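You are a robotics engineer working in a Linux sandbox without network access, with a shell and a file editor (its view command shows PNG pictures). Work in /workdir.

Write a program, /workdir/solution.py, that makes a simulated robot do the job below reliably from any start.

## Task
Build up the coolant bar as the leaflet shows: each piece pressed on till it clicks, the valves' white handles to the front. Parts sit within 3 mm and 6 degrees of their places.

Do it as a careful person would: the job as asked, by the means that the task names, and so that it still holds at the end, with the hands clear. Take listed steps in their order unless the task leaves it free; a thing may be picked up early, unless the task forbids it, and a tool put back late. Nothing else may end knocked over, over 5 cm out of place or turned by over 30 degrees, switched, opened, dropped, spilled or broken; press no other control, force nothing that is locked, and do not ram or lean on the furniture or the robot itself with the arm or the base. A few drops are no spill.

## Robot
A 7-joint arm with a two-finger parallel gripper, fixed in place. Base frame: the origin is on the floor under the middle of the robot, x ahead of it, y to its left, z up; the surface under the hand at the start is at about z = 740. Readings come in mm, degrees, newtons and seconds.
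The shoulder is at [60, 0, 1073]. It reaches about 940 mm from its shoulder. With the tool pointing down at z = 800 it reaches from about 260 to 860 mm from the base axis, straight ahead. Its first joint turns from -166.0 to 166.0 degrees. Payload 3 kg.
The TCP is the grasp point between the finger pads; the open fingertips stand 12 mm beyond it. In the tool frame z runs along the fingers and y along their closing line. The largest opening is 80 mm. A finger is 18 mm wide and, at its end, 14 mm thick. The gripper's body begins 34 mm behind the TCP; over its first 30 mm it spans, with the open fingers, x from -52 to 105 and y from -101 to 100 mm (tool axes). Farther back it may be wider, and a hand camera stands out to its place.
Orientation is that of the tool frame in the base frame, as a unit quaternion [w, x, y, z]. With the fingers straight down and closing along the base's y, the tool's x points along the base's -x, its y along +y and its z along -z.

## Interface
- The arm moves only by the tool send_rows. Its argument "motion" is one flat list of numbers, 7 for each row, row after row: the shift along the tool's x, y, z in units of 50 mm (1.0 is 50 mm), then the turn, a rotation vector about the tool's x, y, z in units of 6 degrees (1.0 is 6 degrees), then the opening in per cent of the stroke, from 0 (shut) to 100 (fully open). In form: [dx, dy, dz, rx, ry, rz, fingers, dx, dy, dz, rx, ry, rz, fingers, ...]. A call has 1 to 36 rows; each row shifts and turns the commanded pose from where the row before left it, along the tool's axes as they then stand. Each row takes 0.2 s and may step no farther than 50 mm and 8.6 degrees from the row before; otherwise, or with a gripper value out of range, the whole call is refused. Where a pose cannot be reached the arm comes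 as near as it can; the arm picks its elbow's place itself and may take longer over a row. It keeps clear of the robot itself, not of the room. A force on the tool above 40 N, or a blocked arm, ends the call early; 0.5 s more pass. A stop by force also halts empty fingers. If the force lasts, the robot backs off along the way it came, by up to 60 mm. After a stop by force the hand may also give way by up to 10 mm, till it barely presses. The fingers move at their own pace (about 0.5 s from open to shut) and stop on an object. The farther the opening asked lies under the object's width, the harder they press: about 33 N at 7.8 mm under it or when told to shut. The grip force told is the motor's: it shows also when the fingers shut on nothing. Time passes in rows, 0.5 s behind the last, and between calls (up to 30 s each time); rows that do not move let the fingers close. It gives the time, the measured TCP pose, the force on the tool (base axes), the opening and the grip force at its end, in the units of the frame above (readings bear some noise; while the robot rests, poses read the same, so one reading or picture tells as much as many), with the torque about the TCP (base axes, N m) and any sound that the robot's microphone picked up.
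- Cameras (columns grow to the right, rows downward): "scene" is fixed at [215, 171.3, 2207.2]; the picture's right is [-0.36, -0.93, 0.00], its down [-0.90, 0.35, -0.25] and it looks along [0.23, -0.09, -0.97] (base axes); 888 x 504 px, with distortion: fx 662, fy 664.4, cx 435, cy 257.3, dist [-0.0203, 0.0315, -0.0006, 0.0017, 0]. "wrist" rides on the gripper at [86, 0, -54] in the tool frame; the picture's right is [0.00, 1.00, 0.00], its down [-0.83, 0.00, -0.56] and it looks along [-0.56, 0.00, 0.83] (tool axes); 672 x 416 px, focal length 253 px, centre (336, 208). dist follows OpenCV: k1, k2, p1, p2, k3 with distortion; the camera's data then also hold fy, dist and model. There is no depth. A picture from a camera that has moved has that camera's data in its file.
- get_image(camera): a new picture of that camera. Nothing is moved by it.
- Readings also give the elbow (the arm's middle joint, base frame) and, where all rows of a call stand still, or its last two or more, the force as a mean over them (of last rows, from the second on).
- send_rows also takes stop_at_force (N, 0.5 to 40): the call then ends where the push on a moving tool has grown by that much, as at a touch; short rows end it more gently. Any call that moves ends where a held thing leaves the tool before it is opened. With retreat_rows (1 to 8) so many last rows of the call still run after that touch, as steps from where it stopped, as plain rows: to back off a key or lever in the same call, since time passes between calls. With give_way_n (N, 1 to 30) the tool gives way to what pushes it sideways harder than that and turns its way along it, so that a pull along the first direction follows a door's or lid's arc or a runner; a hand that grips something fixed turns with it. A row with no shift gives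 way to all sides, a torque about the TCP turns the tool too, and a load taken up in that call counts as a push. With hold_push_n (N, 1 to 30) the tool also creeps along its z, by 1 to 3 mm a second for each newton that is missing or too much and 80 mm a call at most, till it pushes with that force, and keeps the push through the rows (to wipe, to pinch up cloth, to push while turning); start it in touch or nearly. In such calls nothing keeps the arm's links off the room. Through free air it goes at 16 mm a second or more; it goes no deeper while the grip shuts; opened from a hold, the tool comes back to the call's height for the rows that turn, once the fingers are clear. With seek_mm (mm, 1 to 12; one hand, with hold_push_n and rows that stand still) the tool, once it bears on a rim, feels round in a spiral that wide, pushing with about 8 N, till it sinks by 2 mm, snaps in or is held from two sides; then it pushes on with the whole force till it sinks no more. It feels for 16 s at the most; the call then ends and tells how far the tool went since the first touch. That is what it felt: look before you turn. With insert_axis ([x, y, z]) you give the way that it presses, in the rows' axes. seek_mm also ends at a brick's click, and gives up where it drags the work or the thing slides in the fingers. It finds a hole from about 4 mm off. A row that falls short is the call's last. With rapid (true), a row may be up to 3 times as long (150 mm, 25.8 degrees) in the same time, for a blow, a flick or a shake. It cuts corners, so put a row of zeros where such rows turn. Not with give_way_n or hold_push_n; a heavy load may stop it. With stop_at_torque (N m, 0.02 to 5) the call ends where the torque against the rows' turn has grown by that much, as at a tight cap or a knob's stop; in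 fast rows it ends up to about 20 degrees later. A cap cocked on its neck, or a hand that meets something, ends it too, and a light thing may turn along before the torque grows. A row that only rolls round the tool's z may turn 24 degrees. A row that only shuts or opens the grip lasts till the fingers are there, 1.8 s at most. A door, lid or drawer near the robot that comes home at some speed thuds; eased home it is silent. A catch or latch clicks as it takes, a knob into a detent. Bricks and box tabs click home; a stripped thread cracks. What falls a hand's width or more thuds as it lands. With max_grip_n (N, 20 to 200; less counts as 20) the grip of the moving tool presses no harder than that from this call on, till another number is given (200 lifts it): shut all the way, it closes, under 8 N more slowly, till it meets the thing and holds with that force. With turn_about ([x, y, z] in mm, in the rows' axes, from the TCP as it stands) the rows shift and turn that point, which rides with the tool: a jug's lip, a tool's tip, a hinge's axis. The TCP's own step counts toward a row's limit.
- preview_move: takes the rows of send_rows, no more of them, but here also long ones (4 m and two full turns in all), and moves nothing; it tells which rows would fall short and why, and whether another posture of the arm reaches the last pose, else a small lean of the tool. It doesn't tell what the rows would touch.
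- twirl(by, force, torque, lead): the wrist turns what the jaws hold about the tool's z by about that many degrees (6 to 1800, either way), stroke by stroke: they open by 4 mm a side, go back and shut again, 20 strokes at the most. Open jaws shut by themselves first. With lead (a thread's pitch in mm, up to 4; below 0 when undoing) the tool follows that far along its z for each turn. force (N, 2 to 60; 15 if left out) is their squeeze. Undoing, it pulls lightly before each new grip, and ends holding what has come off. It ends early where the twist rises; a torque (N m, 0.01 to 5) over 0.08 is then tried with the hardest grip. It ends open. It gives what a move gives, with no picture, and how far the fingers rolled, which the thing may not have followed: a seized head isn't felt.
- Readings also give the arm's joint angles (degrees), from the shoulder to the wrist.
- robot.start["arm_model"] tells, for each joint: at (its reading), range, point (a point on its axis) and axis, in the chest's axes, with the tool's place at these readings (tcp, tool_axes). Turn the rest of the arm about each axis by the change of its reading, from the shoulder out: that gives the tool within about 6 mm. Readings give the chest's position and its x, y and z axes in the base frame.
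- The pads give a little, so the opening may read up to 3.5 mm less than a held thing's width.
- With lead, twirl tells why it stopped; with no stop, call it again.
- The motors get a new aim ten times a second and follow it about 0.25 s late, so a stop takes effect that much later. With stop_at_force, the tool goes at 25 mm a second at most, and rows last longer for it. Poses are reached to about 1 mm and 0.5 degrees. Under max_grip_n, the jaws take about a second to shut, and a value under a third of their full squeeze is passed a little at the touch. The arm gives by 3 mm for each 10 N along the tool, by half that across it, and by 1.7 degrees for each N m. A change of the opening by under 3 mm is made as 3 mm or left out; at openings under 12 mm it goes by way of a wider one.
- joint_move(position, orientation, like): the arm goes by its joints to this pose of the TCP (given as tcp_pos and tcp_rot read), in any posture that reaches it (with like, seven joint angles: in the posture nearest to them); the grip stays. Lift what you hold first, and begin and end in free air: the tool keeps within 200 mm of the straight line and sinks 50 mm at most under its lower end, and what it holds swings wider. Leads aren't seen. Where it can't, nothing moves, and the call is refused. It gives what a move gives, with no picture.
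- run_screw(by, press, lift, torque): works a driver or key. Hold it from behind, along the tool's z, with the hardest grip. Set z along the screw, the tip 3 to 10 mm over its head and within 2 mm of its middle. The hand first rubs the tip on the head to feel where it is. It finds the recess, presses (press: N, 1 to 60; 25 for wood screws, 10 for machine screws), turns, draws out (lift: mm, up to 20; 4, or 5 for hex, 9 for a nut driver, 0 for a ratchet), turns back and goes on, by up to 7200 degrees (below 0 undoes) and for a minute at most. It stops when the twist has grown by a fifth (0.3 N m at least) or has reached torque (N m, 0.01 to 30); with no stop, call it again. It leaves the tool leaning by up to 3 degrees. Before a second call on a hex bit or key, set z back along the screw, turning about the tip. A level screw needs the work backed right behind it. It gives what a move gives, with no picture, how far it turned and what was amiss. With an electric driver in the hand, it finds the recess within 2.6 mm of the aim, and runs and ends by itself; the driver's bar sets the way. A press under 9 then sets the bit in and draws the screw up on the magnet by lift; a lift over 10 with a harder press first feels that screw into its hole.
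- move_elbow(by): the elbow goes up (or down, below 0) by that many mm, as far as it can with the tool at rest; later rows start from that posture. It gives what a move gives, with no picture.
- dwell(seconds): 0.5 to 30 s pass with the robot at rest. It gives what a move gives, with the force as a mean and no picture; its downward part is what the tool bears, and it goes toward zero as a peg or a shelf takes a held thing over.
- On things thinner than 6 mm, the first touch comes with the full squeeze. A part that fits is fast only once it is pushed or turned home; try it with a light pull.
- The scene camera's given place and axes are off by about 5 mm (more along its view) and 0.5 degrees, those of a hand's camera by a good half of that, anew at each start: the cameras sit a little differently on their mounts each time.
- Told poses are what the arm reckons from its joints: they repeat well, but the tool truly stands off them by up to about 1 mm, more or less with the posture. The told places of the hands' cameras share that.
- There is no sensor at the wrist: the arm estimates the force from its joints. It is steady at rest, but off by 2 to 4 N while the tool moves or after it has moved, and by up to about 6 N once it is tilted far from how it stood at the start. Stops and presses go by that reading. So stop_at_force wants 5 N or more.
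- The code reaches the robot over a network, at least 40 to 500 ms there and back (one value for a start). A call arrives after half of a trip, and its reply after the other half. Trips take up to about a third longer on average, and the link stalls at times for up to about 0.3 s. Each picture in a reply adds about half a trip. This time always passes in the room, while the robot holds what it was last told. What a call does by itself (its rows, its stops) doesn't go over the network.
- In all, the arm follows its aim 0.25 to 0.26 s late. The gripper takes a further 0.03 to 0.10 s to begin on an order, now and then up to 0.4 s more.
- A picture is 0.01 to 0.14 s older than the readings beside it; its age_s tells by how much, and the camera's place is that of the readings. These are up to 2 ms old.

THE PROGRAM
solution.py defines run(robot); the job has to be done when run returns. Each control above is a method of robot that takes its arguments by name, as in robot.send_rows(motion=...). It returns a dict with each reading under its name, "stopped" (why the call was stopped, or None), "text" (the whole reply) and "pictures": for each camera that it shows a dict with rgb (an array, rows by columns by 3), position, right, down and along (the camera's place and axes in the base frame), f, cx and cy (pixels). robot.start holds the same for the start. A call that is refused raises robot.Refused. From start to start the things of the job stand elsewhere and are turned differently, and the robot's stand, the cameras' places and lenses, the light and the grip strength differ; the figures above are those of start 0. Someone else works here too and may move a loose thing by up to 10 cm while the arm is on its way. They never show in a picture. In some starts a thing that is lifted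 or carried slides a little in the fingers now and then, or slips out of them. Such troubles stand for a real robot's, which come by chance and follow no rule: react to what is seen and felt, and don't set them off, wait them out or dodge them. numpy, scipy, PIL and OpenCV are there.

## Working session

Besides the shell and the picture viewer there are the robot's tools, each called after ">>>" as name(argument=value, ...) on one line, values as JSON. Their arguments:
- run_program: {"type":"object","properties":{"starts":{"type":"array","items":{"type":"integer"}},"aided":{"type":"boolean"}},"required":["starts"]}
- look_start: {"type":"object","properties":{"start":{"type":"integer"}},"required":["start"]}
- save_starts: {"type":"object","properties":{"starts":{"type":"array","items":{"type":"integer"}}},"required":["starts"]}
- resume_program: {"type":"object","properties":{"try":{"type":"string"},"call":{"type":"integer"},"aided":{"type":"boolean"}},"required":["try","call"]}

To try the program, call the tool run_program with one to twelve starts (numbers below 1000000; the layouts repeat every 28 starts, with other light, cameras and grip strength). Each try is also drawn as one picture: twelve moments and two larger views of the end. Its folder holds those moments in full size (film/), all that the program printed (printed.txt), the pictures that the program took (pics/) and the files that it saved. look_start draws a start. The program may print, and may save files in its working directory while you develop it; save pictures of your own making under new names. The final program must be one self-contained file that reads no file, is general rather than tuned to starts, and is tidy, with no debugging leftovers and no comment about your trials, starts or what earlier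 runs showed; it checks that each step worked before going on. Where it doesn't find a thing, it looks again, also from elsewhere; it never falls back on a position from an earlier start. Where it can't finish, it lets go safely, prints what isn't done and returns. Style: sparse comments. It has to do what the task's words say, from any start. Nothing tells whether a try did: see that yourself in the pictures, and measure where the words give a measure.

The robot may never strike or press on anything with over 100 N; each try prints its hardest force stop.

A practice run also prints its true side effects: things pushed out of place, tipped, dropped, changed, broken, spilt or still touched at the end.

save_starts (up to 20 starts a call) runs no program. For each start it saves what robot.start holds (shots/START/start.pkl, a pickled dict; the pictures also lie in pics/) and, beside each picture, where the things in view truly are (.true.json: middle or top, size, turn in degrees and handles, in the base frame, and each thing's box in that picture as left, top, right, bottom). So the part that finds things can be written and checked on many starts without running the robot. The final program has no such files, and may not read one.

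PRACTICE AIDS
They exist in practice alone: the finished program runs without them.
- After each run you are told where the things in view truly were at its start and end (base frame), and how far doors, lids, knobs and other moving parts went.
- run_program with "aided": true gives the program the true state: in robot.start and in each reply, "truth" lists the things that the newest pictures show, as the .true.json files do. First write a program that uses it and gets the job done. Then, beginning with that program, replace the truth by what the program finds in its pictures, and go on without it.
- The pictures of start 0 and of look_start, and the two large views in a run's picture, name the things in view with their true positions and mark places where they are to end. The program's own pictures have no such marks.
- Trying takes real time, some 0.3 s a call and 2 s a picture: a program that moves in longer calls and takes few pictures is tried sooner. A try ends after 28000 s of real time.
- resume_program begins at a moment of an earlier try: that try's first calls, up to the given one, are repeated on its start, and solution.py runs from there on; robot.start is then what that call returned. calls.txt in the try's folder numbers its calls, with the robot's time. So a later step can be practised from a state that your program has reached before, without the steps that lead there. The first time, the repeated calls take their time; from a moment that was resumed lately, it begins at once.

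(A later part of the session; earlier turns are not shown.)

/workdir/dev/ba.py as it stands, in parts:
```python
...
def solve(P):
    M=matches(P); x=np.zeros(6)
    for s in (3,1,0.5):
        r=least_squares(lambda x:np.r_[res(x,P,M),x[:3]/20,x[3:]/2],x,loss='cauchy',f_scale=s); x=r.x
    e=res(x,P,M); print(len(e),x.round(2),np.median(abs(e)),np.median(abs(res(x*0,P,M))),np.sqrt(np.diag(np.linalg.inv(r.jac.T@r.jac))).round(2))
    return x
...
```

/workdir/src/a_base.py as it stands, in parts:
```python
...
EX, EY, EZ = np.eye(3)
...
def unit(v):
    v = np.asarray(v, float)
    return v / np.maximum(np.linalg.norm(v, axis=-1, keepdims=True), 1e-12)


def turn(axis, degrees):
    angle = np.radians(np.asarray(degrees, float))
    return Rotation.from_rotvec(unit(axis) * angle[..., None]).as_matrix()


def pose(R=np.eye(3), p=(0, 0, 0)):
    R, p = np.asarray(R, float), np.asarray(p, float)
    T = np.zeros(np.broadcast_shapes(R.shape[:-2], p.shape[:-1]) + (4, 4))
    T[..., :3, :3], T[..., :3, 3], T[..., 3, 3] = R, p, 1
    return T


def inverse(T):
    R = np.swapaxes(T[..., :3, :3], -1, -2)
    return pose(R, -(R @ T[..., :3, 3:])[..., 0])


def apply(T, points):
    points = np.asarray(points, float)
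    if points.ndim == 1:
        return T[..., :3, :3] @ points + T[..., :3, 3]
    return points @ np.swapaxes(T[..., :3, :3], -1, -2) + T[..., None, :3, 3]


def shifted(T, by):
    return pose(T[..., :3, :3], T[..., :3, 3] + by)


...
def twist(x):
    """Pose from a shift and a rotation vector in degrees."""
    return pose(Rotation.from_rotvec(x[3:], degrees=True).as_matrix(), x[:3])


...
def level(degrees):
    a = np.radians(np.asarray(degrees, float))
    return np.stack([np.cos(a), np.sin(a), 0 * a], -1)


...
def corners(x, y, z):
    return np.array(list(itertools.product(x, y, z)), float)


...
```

View /workdir/v/m.png

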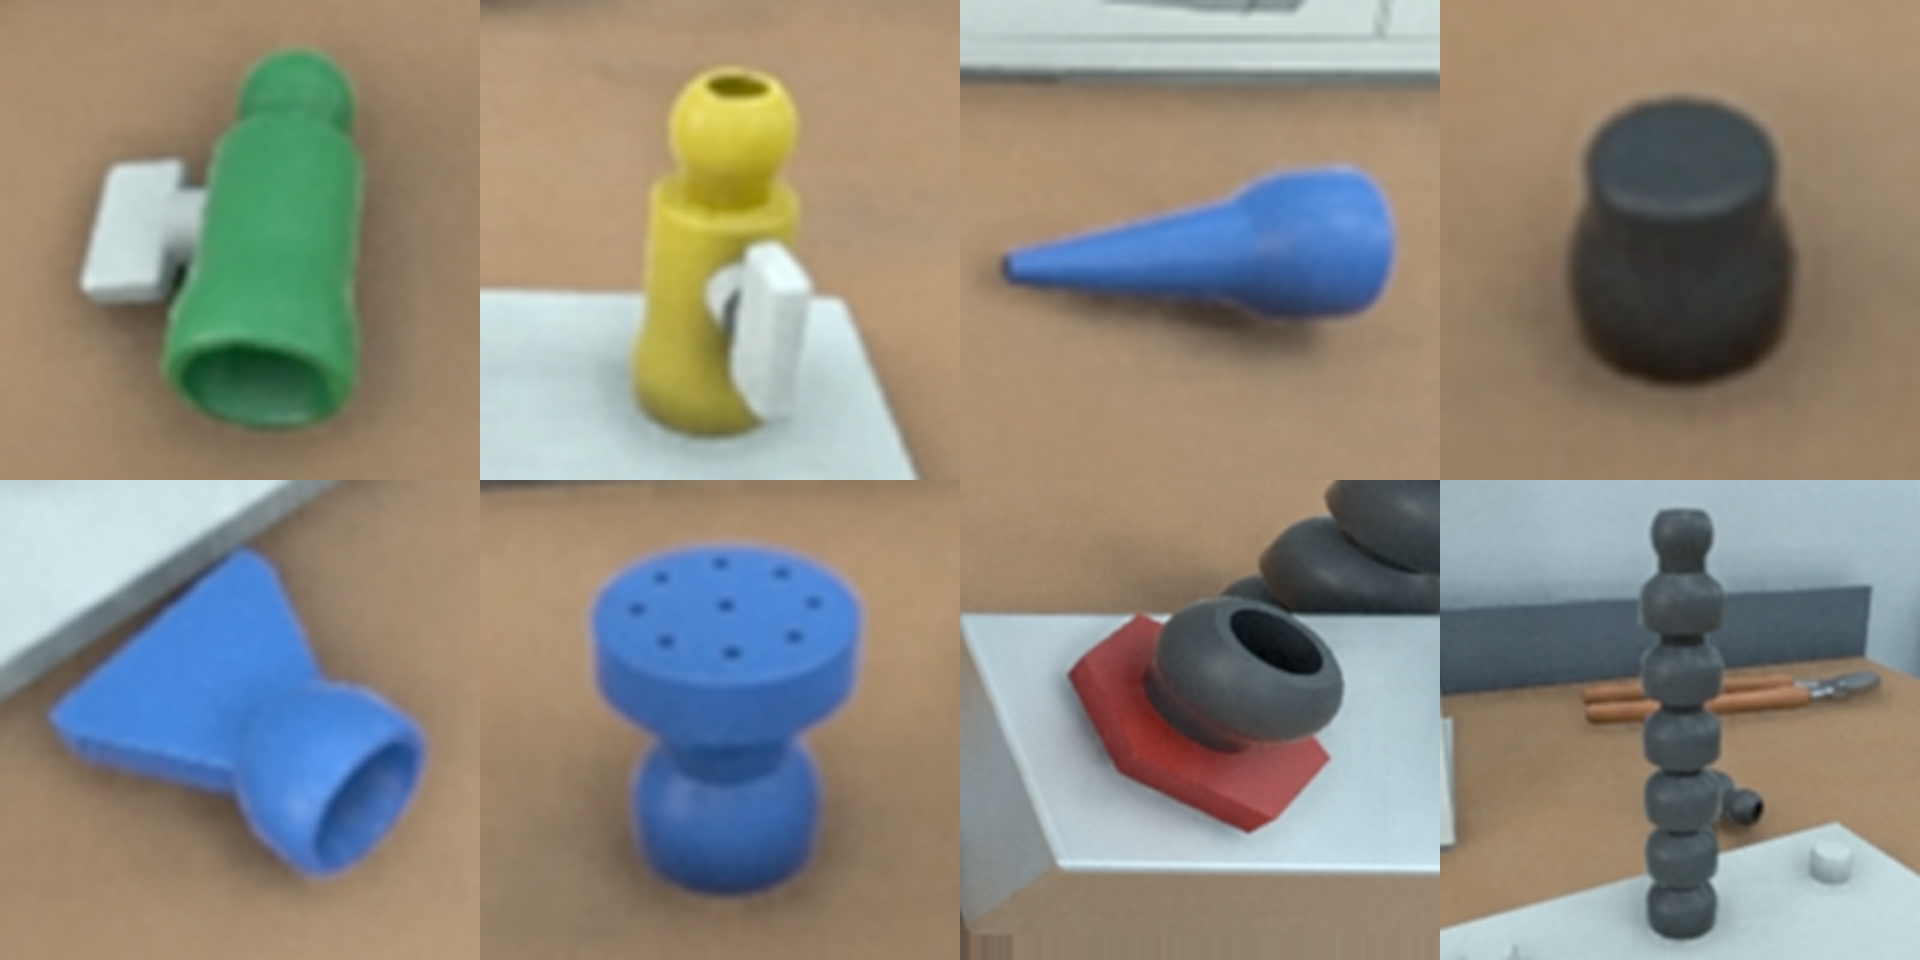

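```bash
cd /workdir; cat dev/handfit.py | head -30; sed -n 1,60p dev/ba.py | tail -25; python3 - <<'E'
import pickle,numpy as np
S=pickle.load(open('runs/009_start0/shots.pkl','rb'))
from scipy.spatial.transform import Rotation as R
Ms=[]
for o in S[1:]:
    p=o['pictures']['wrist']; w,x,y,z=o['tcp_rot']; Rt=R.from_quat([x,y,z,w]).as_matrix()
    print((Rt.T@(np.array(p['position'])-o['tcp_pos'])).round(2),(Rt.T@np.array([p['right'],p['down'],p['along']]).T).round(4).ravel())
print({k:v for k,v in p.items() if k!='rgb'})
E
```

```text
import pickle,cv2,numpy as np,itertools
from scipy.spatial.transform import Rotation as Rot
S=pickle.load(open('runs/006_start14/shots.pkl','rb')); D={s['name']:s for s in S}
p0=pickle.load(open('shots/14/start.pkl','rb'))['pictures']['scene']
exec(open('dev/x_base.py').read())
az=np.degrees(np.arctan2(p0['along'][1],p0['along'][0])); t=np.array([201.7,564.2,1056.4])
def box(x,y,z): return np.array(list(itertools.product(x,y,z)),float)
camR=np.array([[0,1,0],[-.8267,0,-.5627],[-.5627,0,.8267]])
parts=[np.r_[box((-17,17),(-92,92),(-34,)),box((-21,21),(-101,100),(-42,)),box((-31,31),(-104,100),(-95,)),box((-28,28),(-104,96),(-102,))],
 box((-53,-26),(-17,17),(-45,-92)), box((-13,13),(-13,13),(-24,0))@camR+[86,0,-54], np.r_[box((85,95),(-6,6),(-62,-72)),box((25,),(-6,6),(-92,-104))],
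 box((-32,32),(0,100),(-102,-150)), box((-12,12),(-104,0),(-100,-128)),
 np.array([[45*np.cos(a),45*np.sin(a),z] for a in np.arange(0,6.28,.3) for z in (-100,-290)])]
ims=[]
for k in range(4):
    p=D[f'h{k}']['pictures']['scene']; R=tool(az+90*k,0)
    Rc=np.array([p['right'],p['down'],p['along']]); K=np.array([[p['f'],0,p['cx']],[0,p['fy'],p['cy']],[0,0,1]])
    im=cv2.resize(p['rgb'][:,:,::-1],None,fx=3,fy=3,interpolation=cv2.INTER_CUBIC); w=40 if k%2==0 else 14
    for P in parts+[box((-9,9),(w,w+14),(12,-34)),box((-9,9),(-w,-w-14),(12,-34))]:
        X=(P@R.T+t-p['position'])@Rc.T
        uv=cv2.projectPoints(X,np.zeros(3),np.zeros(3),K,np.array(p['dist']))[0][:,0]*3+[-12,0]
        cv2.polylines(im,[cv2.convexHull(uv.astype(np.int32))],True,(0,0,255),1)
    ims.append(im[300:1200,780:1780])
cv2.imwrite('v/m1.png',np.vstack([np.hstack(ims[:2]),np.hstack(ims[2:])]))
ims=[cv2.resize(D[f'g{g}']['pictures']['wrist']['rgb'][256:416,170:500,::-1],None,fx=3,fy=3,interpolation=cv2.INTER_CUBIC) for g in (100,75,50,35,25,0)]
ims=[(255*(i/255.)**.6).astype(np.uint8) for i in ims]
cv2.imwrite('v/m2.png',np.vstack([np.hstack(ims[i:i+2]) for i in (0,2,4)]))
        e=np.cross(d1,d2)@B
        out.append(253*e/np.sqrt((np.cross(B,d1)**2).sum(1)+(np.cross(B,d2)**2).sum(1)))
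    return np.concatenate(out)
def solve(P):
    M=matches(P); x=np.zeros(6)
    for s in (3,1,0.5):
        r=least_squares(lambda x:np.r_[res(x,P,M),x[:3]/20,x[3:]/2],x,loss='cauchy',f_scale=s); x=r.x
    e=res(x,P,M); print(len(e),x.round(2),np.median(abs(e)),np.median(abs(res(x*0,P,M))),np.sqrt(np.diag(np.linalg.inv(r.jac.T@r.jac))).round(2))
    return x
def tri(obs,x):
    A=np.zeros((3,3));b=np.zeros(3);L=[]
    for p,uv in obs:
        t,d=rays(p,np.array([uv],float),x);d=d[0];N=np.eye(3)-np.outer(d,d);A+=N;b+=N@t;L.append((N,t))
    X=np.linalg.solve(A,b); return X,[round(float(np.linalg.norm(N@(X-t))),2) for N,t in L]
def proj(p,X,x):
    R,t=cam(p,x); c=(np.atleast_2d(X)-t)@R
    return c[:,:2]/c[:,2:]*p['f']+[p['cx']-.5,p['cy']-.5]
if __name__=='__main__':
    S=pickle.load(open(sys.argv[1]+'/shots.pkl','rb')); P=[s['pictures']['wrist'] for s in S if 'wrist' in s['pictures']]
    x=solve(P)
    D={s['name']:s['pictures']['wrist'] for s in S}
    def uv(X,Y): return [671-((X%1008+.5)/1.5-.5),415-((Y%624+.5)/1.5-.5)]
    pts={'red':[(355,285),(1132,284),(124,917),(1089,908)],'blk':[(456,285),(1260,285),(257,917),(1237,908)],'grn':[(555,285),(1396,285),(389,917),(1384,908)],'yel':[(656,285),(1527,285),(518,917),(1528,908)],
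     'fl':[(320,331),(1082,345),(113,965),(1012,972)],'fr':[(690,331),(1583,346),(566,965),(1592,972)],'br':[(678,286),(1574,294),(563,898),(1578,936)]}
    for n,l in pts.items(): print(n,*tri([(D[v],uv(*q)) for v,q in zip(['bar','bar2','bar3','bar4'],l)],x))
[ 85.98  -0.88 -54.84] [-5.000e-04 -8.299e-01 -5.580e-01  1.000e+00 -3.100e-03  3.500e-03
 -4.800e-03 -5.579e-01  8.299e-01]
[ 86.66   0.85 -54.54] [ 0.0015 -0.827  -0.5623  1.      0.0019 -0.      0.0012 -0.5623  0.827 ]
[ 86.61   0.32 -54.15] [ 1.100e-03 -8.265e-01 -5.630e-01  1.000e+00  9.000e-04  5.000e-04
  1.000e-04 -5.630e-01  8.265e-01]
[ 86.03  -0.16 -54.27] [ 9.000e-04 -8.266e-01 -5.628e-01  1.000e+00  1.700e-03 -1.000e-03
  1.700e-03 -5.629e-01  8.266e-01]
[ 85.84   0.21 -54.54] [ 2.100e-03 -8.270e-01 -5.621e-01  1.000e+00  3.000e-03 -7.000e-04
  2.300e-03 -5.621e-01  8.271e-01]
[ 86.2   -0.15 -54.44] [ 0.0014 -0.8279 -0.561   1.      0.0025 -0.0012  0.0023 -0.561   0.8278]
{'position': array([ 726.1,  325.8, 1170.2]), 'right': array([ 1.564e-01, -9.877e-01, -2.000e-04]), 'down': array([-0.9877, -0.1564,  0.0054]), 'along': array([-5.4e-03, -6.0e-04, -1.0e+00]), 'f': 253.1, 'cx': 336.0, 'cy': 208.0, 'age_s': 0.103}
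```

```bash
cd /workdir; cat > src/b_shapes.py <<'E'


# ---------------------------------------------------------------- shapes

UNSEEN, OTHER, WOOD, WHITE, BLACK, RED, GREEN, YELLOW, BLUE = range(9)


def lathe(*rings, sides=24):
    """Corners of a turned solid, from (height, radius) pairs."""
    return np.concatenate([level(np.arange(sides) * 360 / sides) * r + z * EZ for z, r in rings])


def block(x, y, *z):
    return corners((-x, x), (-y, y), z)


def blade(*sections):
    return np.concatenate([block(x, y, z) for z, x, y in sections])


class Shape:
    """Convex pieces, each a colour with its corners. Boxes and cylinders round them serve for clearances."""

    def __init__(self, pieces):
        self.pieces = pieces
        self.colour = pieces[0][0]
        self.points = np.concatenate([V for _, V in pieces])
        low, high = (np.array([f(V, 0) for _, V in pieces]) for f in (np.min, np.max))
        self.centres, self.halves = (low + high) / 2, (high - low) / 2
        self.radii = self.halves[:, 0] * [len(V) > 16 for _, V in pieces]
        self.length = high[:, 2].max()
        self.middle = EZ * self.length / 2
        self.span = np.linalg.norm(self.points - self.middle, axis=1).max()

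    def distances(self, points):
        """Signed distance of each point from each piece."""
        d = np.abs(points[..., None, :] - self.centres) - self.halves
        x, y, z = d[..., 0] + self.radii, d[..., 1] + self.radii, d[..., 2]
        side = np.hypot(np.maximum(x, 0), np.maximum(y, 0)) + np.minimum(np.maximum(x, y), 0) - self.radii
        return np.hypot(np.maximum(side, 0), np.maximum(z, 0)) + np.minimum(np.maximum(side, z), 0)


class Body:
    def __init__(self, shape, T):
        self.shape, self.T = shape, T

    @property
    def middle(self):
        return apply(self.T, self.shape.middle)

    def distance(self, points):
        return self.shape.distances(apply(inverse(self.T), points)).min(-1)


# A part's origin is the mouth of its socket, and its z runs up the axis. A valve's handle is at -y.
# @@SHAPES
SOCKET = lathe((0, 11.8), (2, 12.6), (4.5, 13), (8, 12.5), (12, 11), (16, 8.3))
BALL = lathe((-7, 7), (-4.5, 8.9), (-2, 9.8), (0, 10), (2, 9.8), (5, 8.6), (8, 6))
SEAT = 4.0
PITCH = 21.5


def pipe(links):
    rises = [EZ * PITCH * i for i in range(links + 1)]
    pieces = [V + rise for rise in rises[:-1] for V in (SOCKET, lathe((15, 7.3), (22, 7)))]
    return Shape([(BLACK, V) for V in pieces + [BALL + rises[-1] + EZ * SEAT]])


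def valve(colour):
    body = [SOCKET, lathe((8, 11), (37, 11)), lathe((37, 7), (43, 7)), BALL + EZ * (45 + SEAT)]
    handle = [corners((-3, 3), (-29, -17), (16, 38)), corners((-4, 4), (-17, -11), (22, 32))]
    return Shape([(colour, V) for V in body] + [(WHITE, V) for V in handle])


def nozzle(*pieces):
    return Shape([(BLUE, V) for V in (SOCKET,) + pieces])


PARTS = {
    "cap": Shape([(BLACK, SOCKET), (BLACK, lathe((12, 10.5), (23, 10.5), (24, 9.8)))]),
    "red valve": valve(RED), "green valve": valve(GREEN), "yellow valve": valve(YELLOW),
    "long pipe": pipe(6), "medium pipe": pipe(4), "short pipe": pipe(2),
    "jet": nozzle(lathe((15, 8.3), (32, 5.4)), lathe((32, 5.4), (50, 2.4))),
    "fan": nozzle(blade((14, 8, 5), (30, 14.5, 3.8)), blade((30, 14.5, 3.8), (46, 21, 2.5))),
    "rose": nozzle(lathe((15, 8), (22, 9.5)), lathe((22, 9.5), (30, 17), (38, 17))),
}

# The bar's origin is on the bench under its middle; x runs to the right and y to the back.
PORTS = {RED: -97.5, BLACK: -32.5, GREEN: 32.5, YELLOW: 97.5}
PORT_HEIGHT = 51.0
NUT = lathe((40, 15.5), (46, 15.5), sides=6) @ turn(EZ, 30)
BAR = Shape([(OTHER, block(123, 19, 0, 40)), (OTHER, block(141, 13, 0, 6)),
             (OTHER, corners((-9, 9), (19, 46), (11, 29)))]
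            + [(colour, NUT + EX * x) for colour, x in PORTS.items()]
            + [(BLACK, V + EX * x) for x in PORTS.values()
               for V in (BALL + EZ * (PORT_HEIGHT + SEAT), lathe((46, 7), (49, 7)))])


def board(half, columns):
    pegs = [lathe((12, 8), (23, 8)) + (x, y, 0) for x in columns for y in (-40, 40)]
    return Shape([(WHITE, V) for V in [block(half, 75, 0, 12)] + pegs])


BOARDS = {"pipe board": board(100, (-65, 0, 65)), "valve board": board(70, (-38, 38))}
# @@END

CAMERA = pose(np.array([[0, 1, 0], [-0.8267, 0, -0.5627], [-0.5627, 0, 0.8267]]).T, (86, 0, -54))


def fingers(width):
    """Convex pieces of both fingers, in the tool's frame."""
    tip = corners((-9, 9), (0, 14), (-6, 12.5))
    shank = np.r_[corners((-9, 9), (4, 17), (-4,)), corners((-10.5, 10.5), (12, 27), (-24, -36))]
    root = corners((-10.5, 10.5), (0, 27), (-25, -36))
    return [(V + EY * width / 2) * (1, side, 1) for side in (1, -1) for V in (tip, shank, root)]
E
cat > src/c_vision.py <<'E'


# ---------------------------------------------------------------- pictures

def chroma(rgb):
    logs = np.log(cv2.GaussianBlur(rgb.astype(np.float32), (0, 0), 0.8) + 3)
    return logs[..., 0] - logs[..., 1], logs[..., 1] - logs[..., 2], logs.mean(-1)


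def paint(canvas, outlines, value=1):
    for uv in outlines:
        corners16 = np.round(np.clip(uv, -2000, 3000) * 16).astype(np.int32)
        cv2.fillConvexPoly(canvas, cv2.convexHull(corners16), value, shift=4)
    return canvas


def grown(mask, radius):
    disc = cv2.getStructuringElement(cv2.MORPH_ELLIPSE, (2 * radius + 1,) * 2)
    return cv2.dilate(mask.astype(np.uint8), disc) > 0


def sample(image, uv, smooth=True):
    uv = np.asarray(uv, np.float32)
    return cv2.remap(image, uv, None, cv2.INTER_LINEAR if smooth else cv2.INTER_NEAREST)


class Lens:
    """What is learned about the hand camera: its colour cast and how it sits on its mount."""

    def __init__(self, rgb):
        a, b, light = chroma(rgb)
        wood = (a > 0.05) & (b > 0.1)
        self.light = np.median(light[wood])
        grey = (light > self.light) & (a < 0.02) & (np.abs(b) < 0.09)
        self.cast = (np.median(a[grey]), np.median(b[grey])) if grey.sum() > 500 else (-0.13, -0.02)
        self.error = np.zeros(6)

    def classify(self, rgb):
        a, b, light = chroma(rgb)
        a, b = a - self.cast[0], b - self.cast[1]
        wood = (a > 0.16) & (b > 0.12) & (a < 0.55) & (b < 0.45)
        dark = light < (np.median(light[wood]) if wood.mean() > 0.1 else self.light) - 0.36
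        grey = (a > -0.3) & (a + b < 0.26) & (np.abs(b) < 0.22)
        tests = {RED: (a > 0.62) & (b < 0.32), GREEN: (a < -0.3) & (b > 0.26), YELLOW: (b > 0.68) & (a < 0.5),
                 BLUE: (b < -0.28) & (a < -0.12) & (a + b < -0.55), BLACK: grey & dark, WHITE: grey,
                 WOOD: (a > 0.08) & (b > 0.05) & (a < 0.52)}
        return np.select(list(tests.values()), list(tests), OTHER).astype(np.uint8)


class View:
    """A picture of the hand camera."""

    def __init__(self, picture, width, lens):
        self.lens, self.width, self.shift = lens, width, np.zeros(3)
        axes = np.array([picture[key] for key in ("right", "down", "along")]).T
        self.told = pose(Rotation.from_matrix(axes).as_matrix(), picture["position"])
        self.f, self.centre = picture["f"], np.array([picture["cx"], picture["cy"]]) - 0.5
        self.rgb = cv2.GaussianBlur(picture["rgb"].astype(np.float32), (0, 0), 0.6)
        self.labels = lens.classify(picture["rgb"])
        self.update()
        tool = shifted(self.tool, self.shift)
        hand = self.paint([apply(tool, V) for V in fingers(width)])
        self.labels[grown(hand, 4 if lens.error.any() else 12)] = UNSEEN
        self.labels[-14:] = UNSEEN

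    @property
    def tool(self):
        return self.told @ inverse(CAMERA)

    def update(self):
        self.T = shifted(self.told @ twist(self.lens.error), self.shift)
        self.eye = self.T[:3, 3]

    def project(self, points):
        P = (points - self.eye) @ self.T[:3, :3]
        return P[..., :2] / np.maximum(P[..., 2:], 1.0) * self.f + self.centre

    def shows(self, point, margin=0):
        uv = self.project(point)
        return ((uv > -margin) & (uv < np.array(self.labels.shape[::-1]) + margin)).all(-1)

    def at(self, points):
        """Colour classes where these points fall."""
        u, v = np.moveaxis(np.round(self.project(points)).astype(int), -1, 0)
        rows, columns = self.labels.shape
        inside = (u >= 0) & (u < columns) & (v >= 0) & (v < rows)
        return self.labels[np.clip(v, 0, rows - 1), np.clip(u, 0, columns - 1)] * inside

    def paint(self, pieces):
        ahead = [X for X in pieces if ((X - self.eye) @ self.T[:3, 2]).max() > 20]
        return paint(np.zeros(self.labels.shape, np.uint8), [self.project(X) for X in ahead]) > 0

    def silhouette(self, body, colour=None):
        return self.paint([apply(body.T, V) for c, V in body.shape.pieces if colour in (None, c)])

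    def clutter(self, point, colour, others):
        """Where other things stand before a point, or have the same colour."""
        pieces = []
        for other in others:
            seen, eye = apply(inverse(other.T), np.array([point, self.eye]))
            shape = other.shape
            nearest = np.clip(seen, shape.centres - shape.halves, shape.centres + shape.halves)
            before = ((eye - nearest) * (seen - nearest)).sum(1) <= 0
            pieces += [apply(other.T, V) for (c, V), hides in zip(shape.pieces, before) if hides or c == colour]
        return self.paint(pieces)


def outline(view, body):
    """Points along a body's outline: place, pixel, outward normal and colour."""
    hulls = []
    for colour, V in body.shape.pieces:
        X = apply(body.T, V)
        depth = (X - view.eye) @ view.T[:3, 2]
        if colour == OTHER or depth.min() < 15:
            continue
        uv = view.project(X)
        order = cv2.convexHull(uv.astype(np.float32), returnPoints=False)[:, 0]
        order = np.r_[order, order[0]]
        X, uv = X[order], uv[order]
        steps = np.diff(uv, axis=0)
        normals = unit(steps[:, ::-1] * (1, -1))
        hulls.append((colour, depth.mean(), X, uv, normals, np.r_[0, np.cumsum(np.hypot(*steps.T))]))
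    rows = []
    for colour, depth, X, uv, normals, run in hulls:
        along = np.arange(0.5, run[-1], 2.0)
        side = np.searchsorted(run, along) - 1
        t = ((along - run[side]) / (run[side + 1] - run[side]))[:, None]
        rows.append(np.c_[X[side] * (1 - t) + X[side + 1] * t, uv[side] * (1 - t) + uv[side + 1] * t,
                          normals[side], np.full((len(t), 2), (colour, depth))])
    rows = np.concatenate(rows + [np.zeros((0, 9))])
    for colour, depth, _, uv, normals, _ in hulls:
        beyond = (rows[:, 3:5] + rows[:, 5:7]) @ normals.T - (uv[:-1] * normals).sum(1)
        rows = rows[(beyond.max(1) > 0) | ((rows[:, 7] != colour) & (rows[:, 8] < depth))]
    return rows[:, :3], rows[:, 3:5], rows[:, 5:7], rows[:, 7].astype(np.uint8)


def edges(view, body, reach, hidden):
    """Outline points, how their pixels move with them, and how far outside them the picture's edge lies."""
    X, uv, normals, colours = outline(view, body)
    if not len(X):
        return X, X, np.zeros(0)
    offsets = np.arange(-reach - 4, reach + 4.1, 0.5)
    rays = uv[:, None] + offsets[:, None] * normals[:, None]
    labels = np.where(sample(hidden.view(np.uint8), rays, False), UNSEEN, sample(view.labels, rays, False))
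    seen = (labels[:, np.abs(offsets) <= 2] != UNSEEN).all(1)
    X, rays, normals, labels, colours = X[seen], rays[seen], normals[seen], labels[seen], colours[seen]
    if not len(X):
        return X, X, np.zeros(0)
    inside = labels == colours[:, None]
    outside = ~inside & (labels != UNSEEN)
    step = (ndimage.correlate1d(inside * 0.25, [1, 1, 1, 1, 0, 0, 0, 0, 0], axis=1)
            + ndimage.correlate1d(outside * 0.25, [0, 0, 0, 0, 0, 1, 1, 1, 1], axis=1) - 1)
    best = 8 + (step - 0.3 * (offsets / reach) ** 2)[:, 8:-8].argmax(1)
    index = np.arange(len(X))[:, None]
    rgb = sample(view.rgb, rays)[index, best[:, None] + np.arange(-7, 8)]
    contrast = rgb[:, 10:14].mean(1) - rgb[:, 1:5].mean(1)
    profile = (rgb * contrast[:, None]).sum(-1)
    slope = profile[:, 2:] - profile[:, :-2]
    peak = 2 + slope[:, 2:-2].argmax(1)
    near = slope[index, peak[:, None] + np.arange(-2, 3)]
    near = np.maximum(near - 0.5 * near[:, 2:3], 0) + 1e-9
    miss = offsets[best] + 0.5 * (peak - 6 + near @ np.arange(-2, 3) / near.sum(1))
    miss[step[index[:, 0], best] < 0.6] = np.nan
    P = (X - view.eye) @ view.T[:3, :3]
    gain = np.c_[normals, -(normals * P[:, :2]).sum(1) / P[:, 2]] * view.f / P[:, 2:]
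    return X, gain @ view.T[:3, :3].T, miss


def adjust(views, loose, others=(), reaches=(6, 4, 3, 2, 2), wobble=0.0, calibrate=False):
    """Fits outlines to the pictures, and returns the share of them that lies on an edge.

    Each entry of loose is a body, a frame and how far the body may shift and turn in that frame.
    With wobble the views may shift, and with calibrate the camera's seat is fitted too.
    """
    lens, first = views[0].lens, 6 + 3 * len(views)
    spread = np.concatenate([np.array([3, 3, 4, 0.4, 0.4, 0.4]) * calibrate, np.full(first - 6, wobble)]
                            + [s for _, _, s in loose]) + 1e-5
    x = np.zeros(len(spread))
    if calibrate:
        x[:6] = lens.error
    if wobble:
        x[6:first] = np.concatenate([view.shift for view in views])
    begun = [body.T for body, _, _ in loose]
    pairs = [(i, k, view.clutter(body.middle, body.shape.colour, [o for o in others if o is not body]))
             for k, (body, _, _) in enumerate(loose) for i, view in enumerate(views) if view.shows(body.middle, 150)]
    share = 0.0
    for reach in reaches:
        H, g, misses = np.diag(spread ** -2), -x / spread ** 2, [np.zeros(0)]
        for i, k, hidden in pairs:
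            view, (body, frame, _) = views[i], loose[k]
            X, gain, miss = edges(view, body, reach, hidden)
            misses.append(miss)
            X, gain, miss = (a[np.isfinite(miss)] for a in (X, gain, miss))
            J = np.c_[-levers(X, gain, view.T), -gain, levers(X, gain, frame)]
            weight = 1 / (1 + (miss / (0.35 * reach)) ** 2)
            used = np.r_[:6, 6 + 3 * i:9 + 3 * i, first + 6 * k:first + 6 * k + 6]
            H[np.ix_(used, used)] += J.T @ (J * weight[:, None])
            g[used] += J.T @ (miss * weight)
        x += np.linalg.solve(H, g)
        if calibrate:
            lens.error = x[:6].copy()
        for i, view in enumerate(views):
            if wobble:
                view.shift = x[6 + 3 * i:9 + 3 * i].copy()
            view.update()
        for (body, frame, _), T, move in zip(loose, begun, x[first:].reshape(-1, 6)):
            body.T = frame @ twist(move) @ inverse(frame) @ T
        misses = np.concatenate(misses)
        share = (np.abs(misses) < 1.2).sum() / max(len(misses), 25)
    return share


def levers(X, gain, frame):
    return np.c_[gain @ frame[:3, :3], np.radians(np.cross(X - frame[:3, 3], gain) @ frame[:3, :3])]


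def free(body, mm=8, degrees=20):
    return body, pose(p=body.middle), np.repeat([mm, degrees], 3)


def flat(body, lift=0.3):
    return body, pose(p=body.T[:3, 3]), np.array([8, 8, lift, 0, 0, 8])
E
cat > dev/lib.py <<'E'
import glob,pickle,time,sys
for f in sorted(glob.glob('/workdir/src/[a-y]_*.py')): exec(compile(open(f).read(),f,'exec'))
np.set_printoptions(precision=1,suppress=True,linewidth=170)
def survey_data(s):
    f=glob.glob(f'/workdir/runs/0[01][09]_start{s}/shots.pkl')[0]
    S=pickle.load(open(f,'rb')); T={}
    for o in S:
        for t in o['truth']: T.setdefault(t['name'],t)
    return S,T
SURVEYED=[0,1,2,3,4,5,6,7,8,9,10,11,12,14,17]
PAL=np.array([(60,0,60),(255,0,255),(90,130,170),(255,255,255),(0,0,0),(0,0,255),(0,200,0),(0,255,255),(255,80,0)],np.uint8)
def tile(ims,cols,path='/workdir/v/m.png'):
    ims=list(ims)
    while len(ims)%cols: ims.append(ims[0]*0)
    cv2.imwrite(path,np.vstack([np.hstack(ims[i:i+cols]) for i in range(0,len(ims),cols)]))
def overlay(view,bodies,z=1,centre=None,half=None):
    im=view.rgb[:,:,::-1].clip(0,255).astype(np.uint8); o=np.zeros(2)
    if centre is not None:
        c=view.project(centre).round(); im=cv2.getRectSubPix(im,(2*half+1,2*half+1),tuple(map(float,c))); o=c-half
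    im=cv2.resize(im,None,fx=z,fy=z,interpolation=cv2.INTER_CUBIC)
    for b in bodies:
        for p in outline(view,b)[1]:
            q=((p-o+.5)*z-.5).round().astype(int)
            if abs(q).max()<5000: cv2.circle(im,tuple(map(int,q)),int(z>3),(255,0,255),-1)
    return im
E
cat > dev/t_cls.py <<'E'
exec(open('/workdir/dev/lib.py').read())
ims=[]
for s in SURVEYED:
    S,T=survey_data(s); lens=Lens(S[1]['pictures']['wrist']['rgb']); print(s,np.round(lens.cast,2).tolist(),end='; ')
    if s in (1,4,6,7,9,17):
        for k in (1,5):
            v=View(S[k]['pictures']['wrist'],80,lens); ims.append(PAL[v.labels])
tile(ims,3)
E
python3 dev/t_cls.py
```

```text
0 [-0.11999999731779099, -0.009999999776482582]; 1 [-0.07000000029802322, 0.03999999910593033]; 2 [-0.10000000149011612, 0.009999999776482582]; 3 [-0.14000000059604645, -0.019999999552965164]; 4 [-0.07999999821186066, 0.029999999329447746]; 5 [-0.12999999523162842, -0.029999999329447746]; 6 [-0.20000000298023224, -0.05000000074505806]; 7 [-0.14000000059604645, -0.019999999552965164]; 8 [-0.10999999940395355, 0.009999999776482582]; 9 [-0.11999999731779099, -0.009999999776482582]; 10 [-0.10999999940395355, -0.009999999776482582]; 11 [-0.11999999731779099, 0.009999999776482582]; 12 [-0.10999999940395355, 0.0]; 14 [-0.10999999940395355, -0.009999999776482582]; 17 [-0.12999999523162842, -0.0]; 
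```

View /workdir/v/m.png

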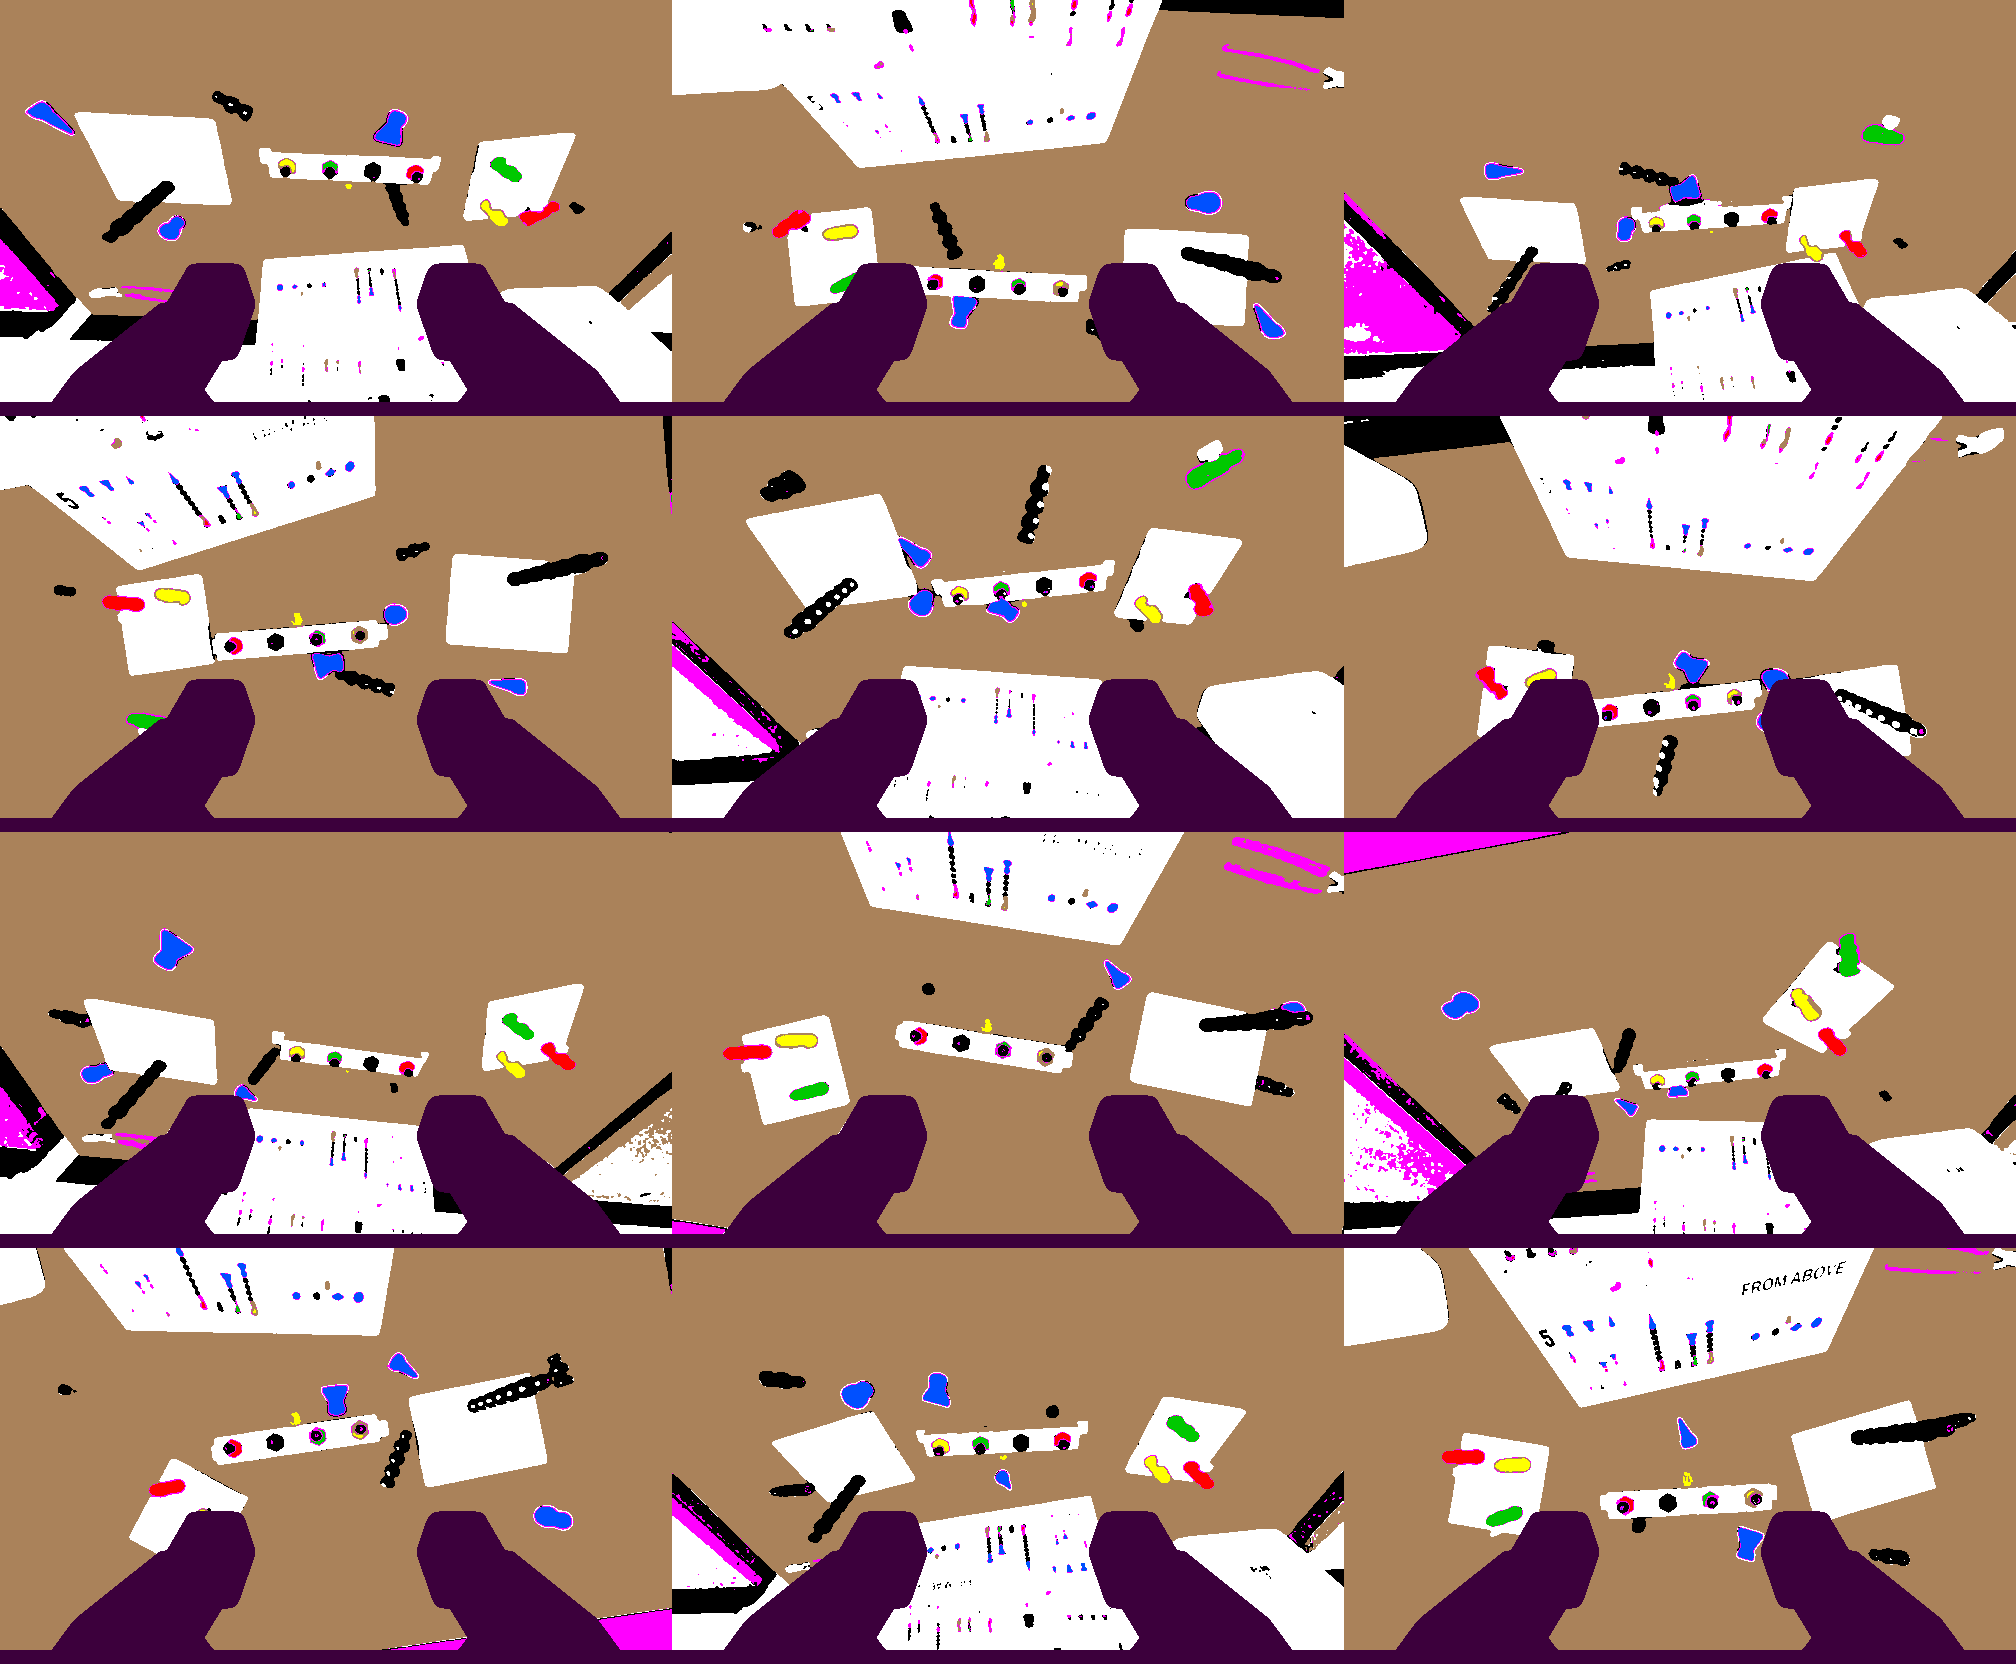

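```bash
cd /workdir; cat > dev/t_cls2.py <<'E'
exec(open('/workdir/dev/lib.py').read())
ims=[];lab=[]
for s,k,x,y in [(1,5,80,227),(6,1,360,90),(6,1,150,190),(7,5,365,222),(9,5,345,170),(4,5,340,240)]:
    S,T=survey_data(s); lens=Lens(S[1]['pictures']['wrist']['rgb']); p=S[k]['pictures']['wrist']
    v=View(p,80,lens); c=lambda im,i:cv2.resize(im[y-40:y+40,x-40:x+40],None,fx=4,fy=4,interpolation=i)
    ims.append(c(p['rgb'][:,:,::-1],cv2.INTER_CUBIC)); lab.append(c(PAL[v.labels],0))
    if (s,k)==(1,5) or y==90:
        a,b,l=chroma(p['rgb']); l=l-np.median(l[v.labels==WOOD]); np.set_printoptions(precision=2)
        sl=np.s_[y,x-14:x+15:2] if s==1 else np.s_[y+4,x-12:x+17:2]
        print((a+b)[sl]-sum(lens.cast)); print(l[sl])
    if s==7:
        a,b,l=chroma(p['rgb']); sl=np.s_[y+3,x-2:x+24:2]; print(a[sl]-lens.cast[0]); print(b[sl]-lens.cast[1])
tile(ims+lab,6)
E
python3 dev/t_cls2.py
```

```text
[ 0.53  0.47  0.27  0.02 -0.05 -0.08 -0.08 -0.06  0.02  0.24  0.25  0.24  0.27  0.36  0.62]
[ 0.1   0.08 -0.12 -0.28 -0.31 -0.34 -0.34 -0.43 -0.92 -1.35 -1.28 -1.29 -1.38 -1.49 -1.47]
[ 0.52  0.52  0.45  0.22 -0.08 -0.2  -0.24 -0.23 -0.21 -0.18 -0.11  0.17  0.47  0.59  0.62]
[-0.48 -0.56 -0.67 -0.8  -0.8  -0.74 -0.72 -0.64 -0.59 -0.58 -0.55 -0.44 -0.35 -0.3  -0.24]
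[ 0.01  0.12  0.18  0.08 -0.01 -0.09 -0.26 -0.17  0.03  0.1   0.03 -0.02 -0.01]
[ 0.02  0.4   0.66  0.3  -0.05 -0.13 -0.17 -0.11  0.12  0.21  0.03 -0.03 -0.04]
```

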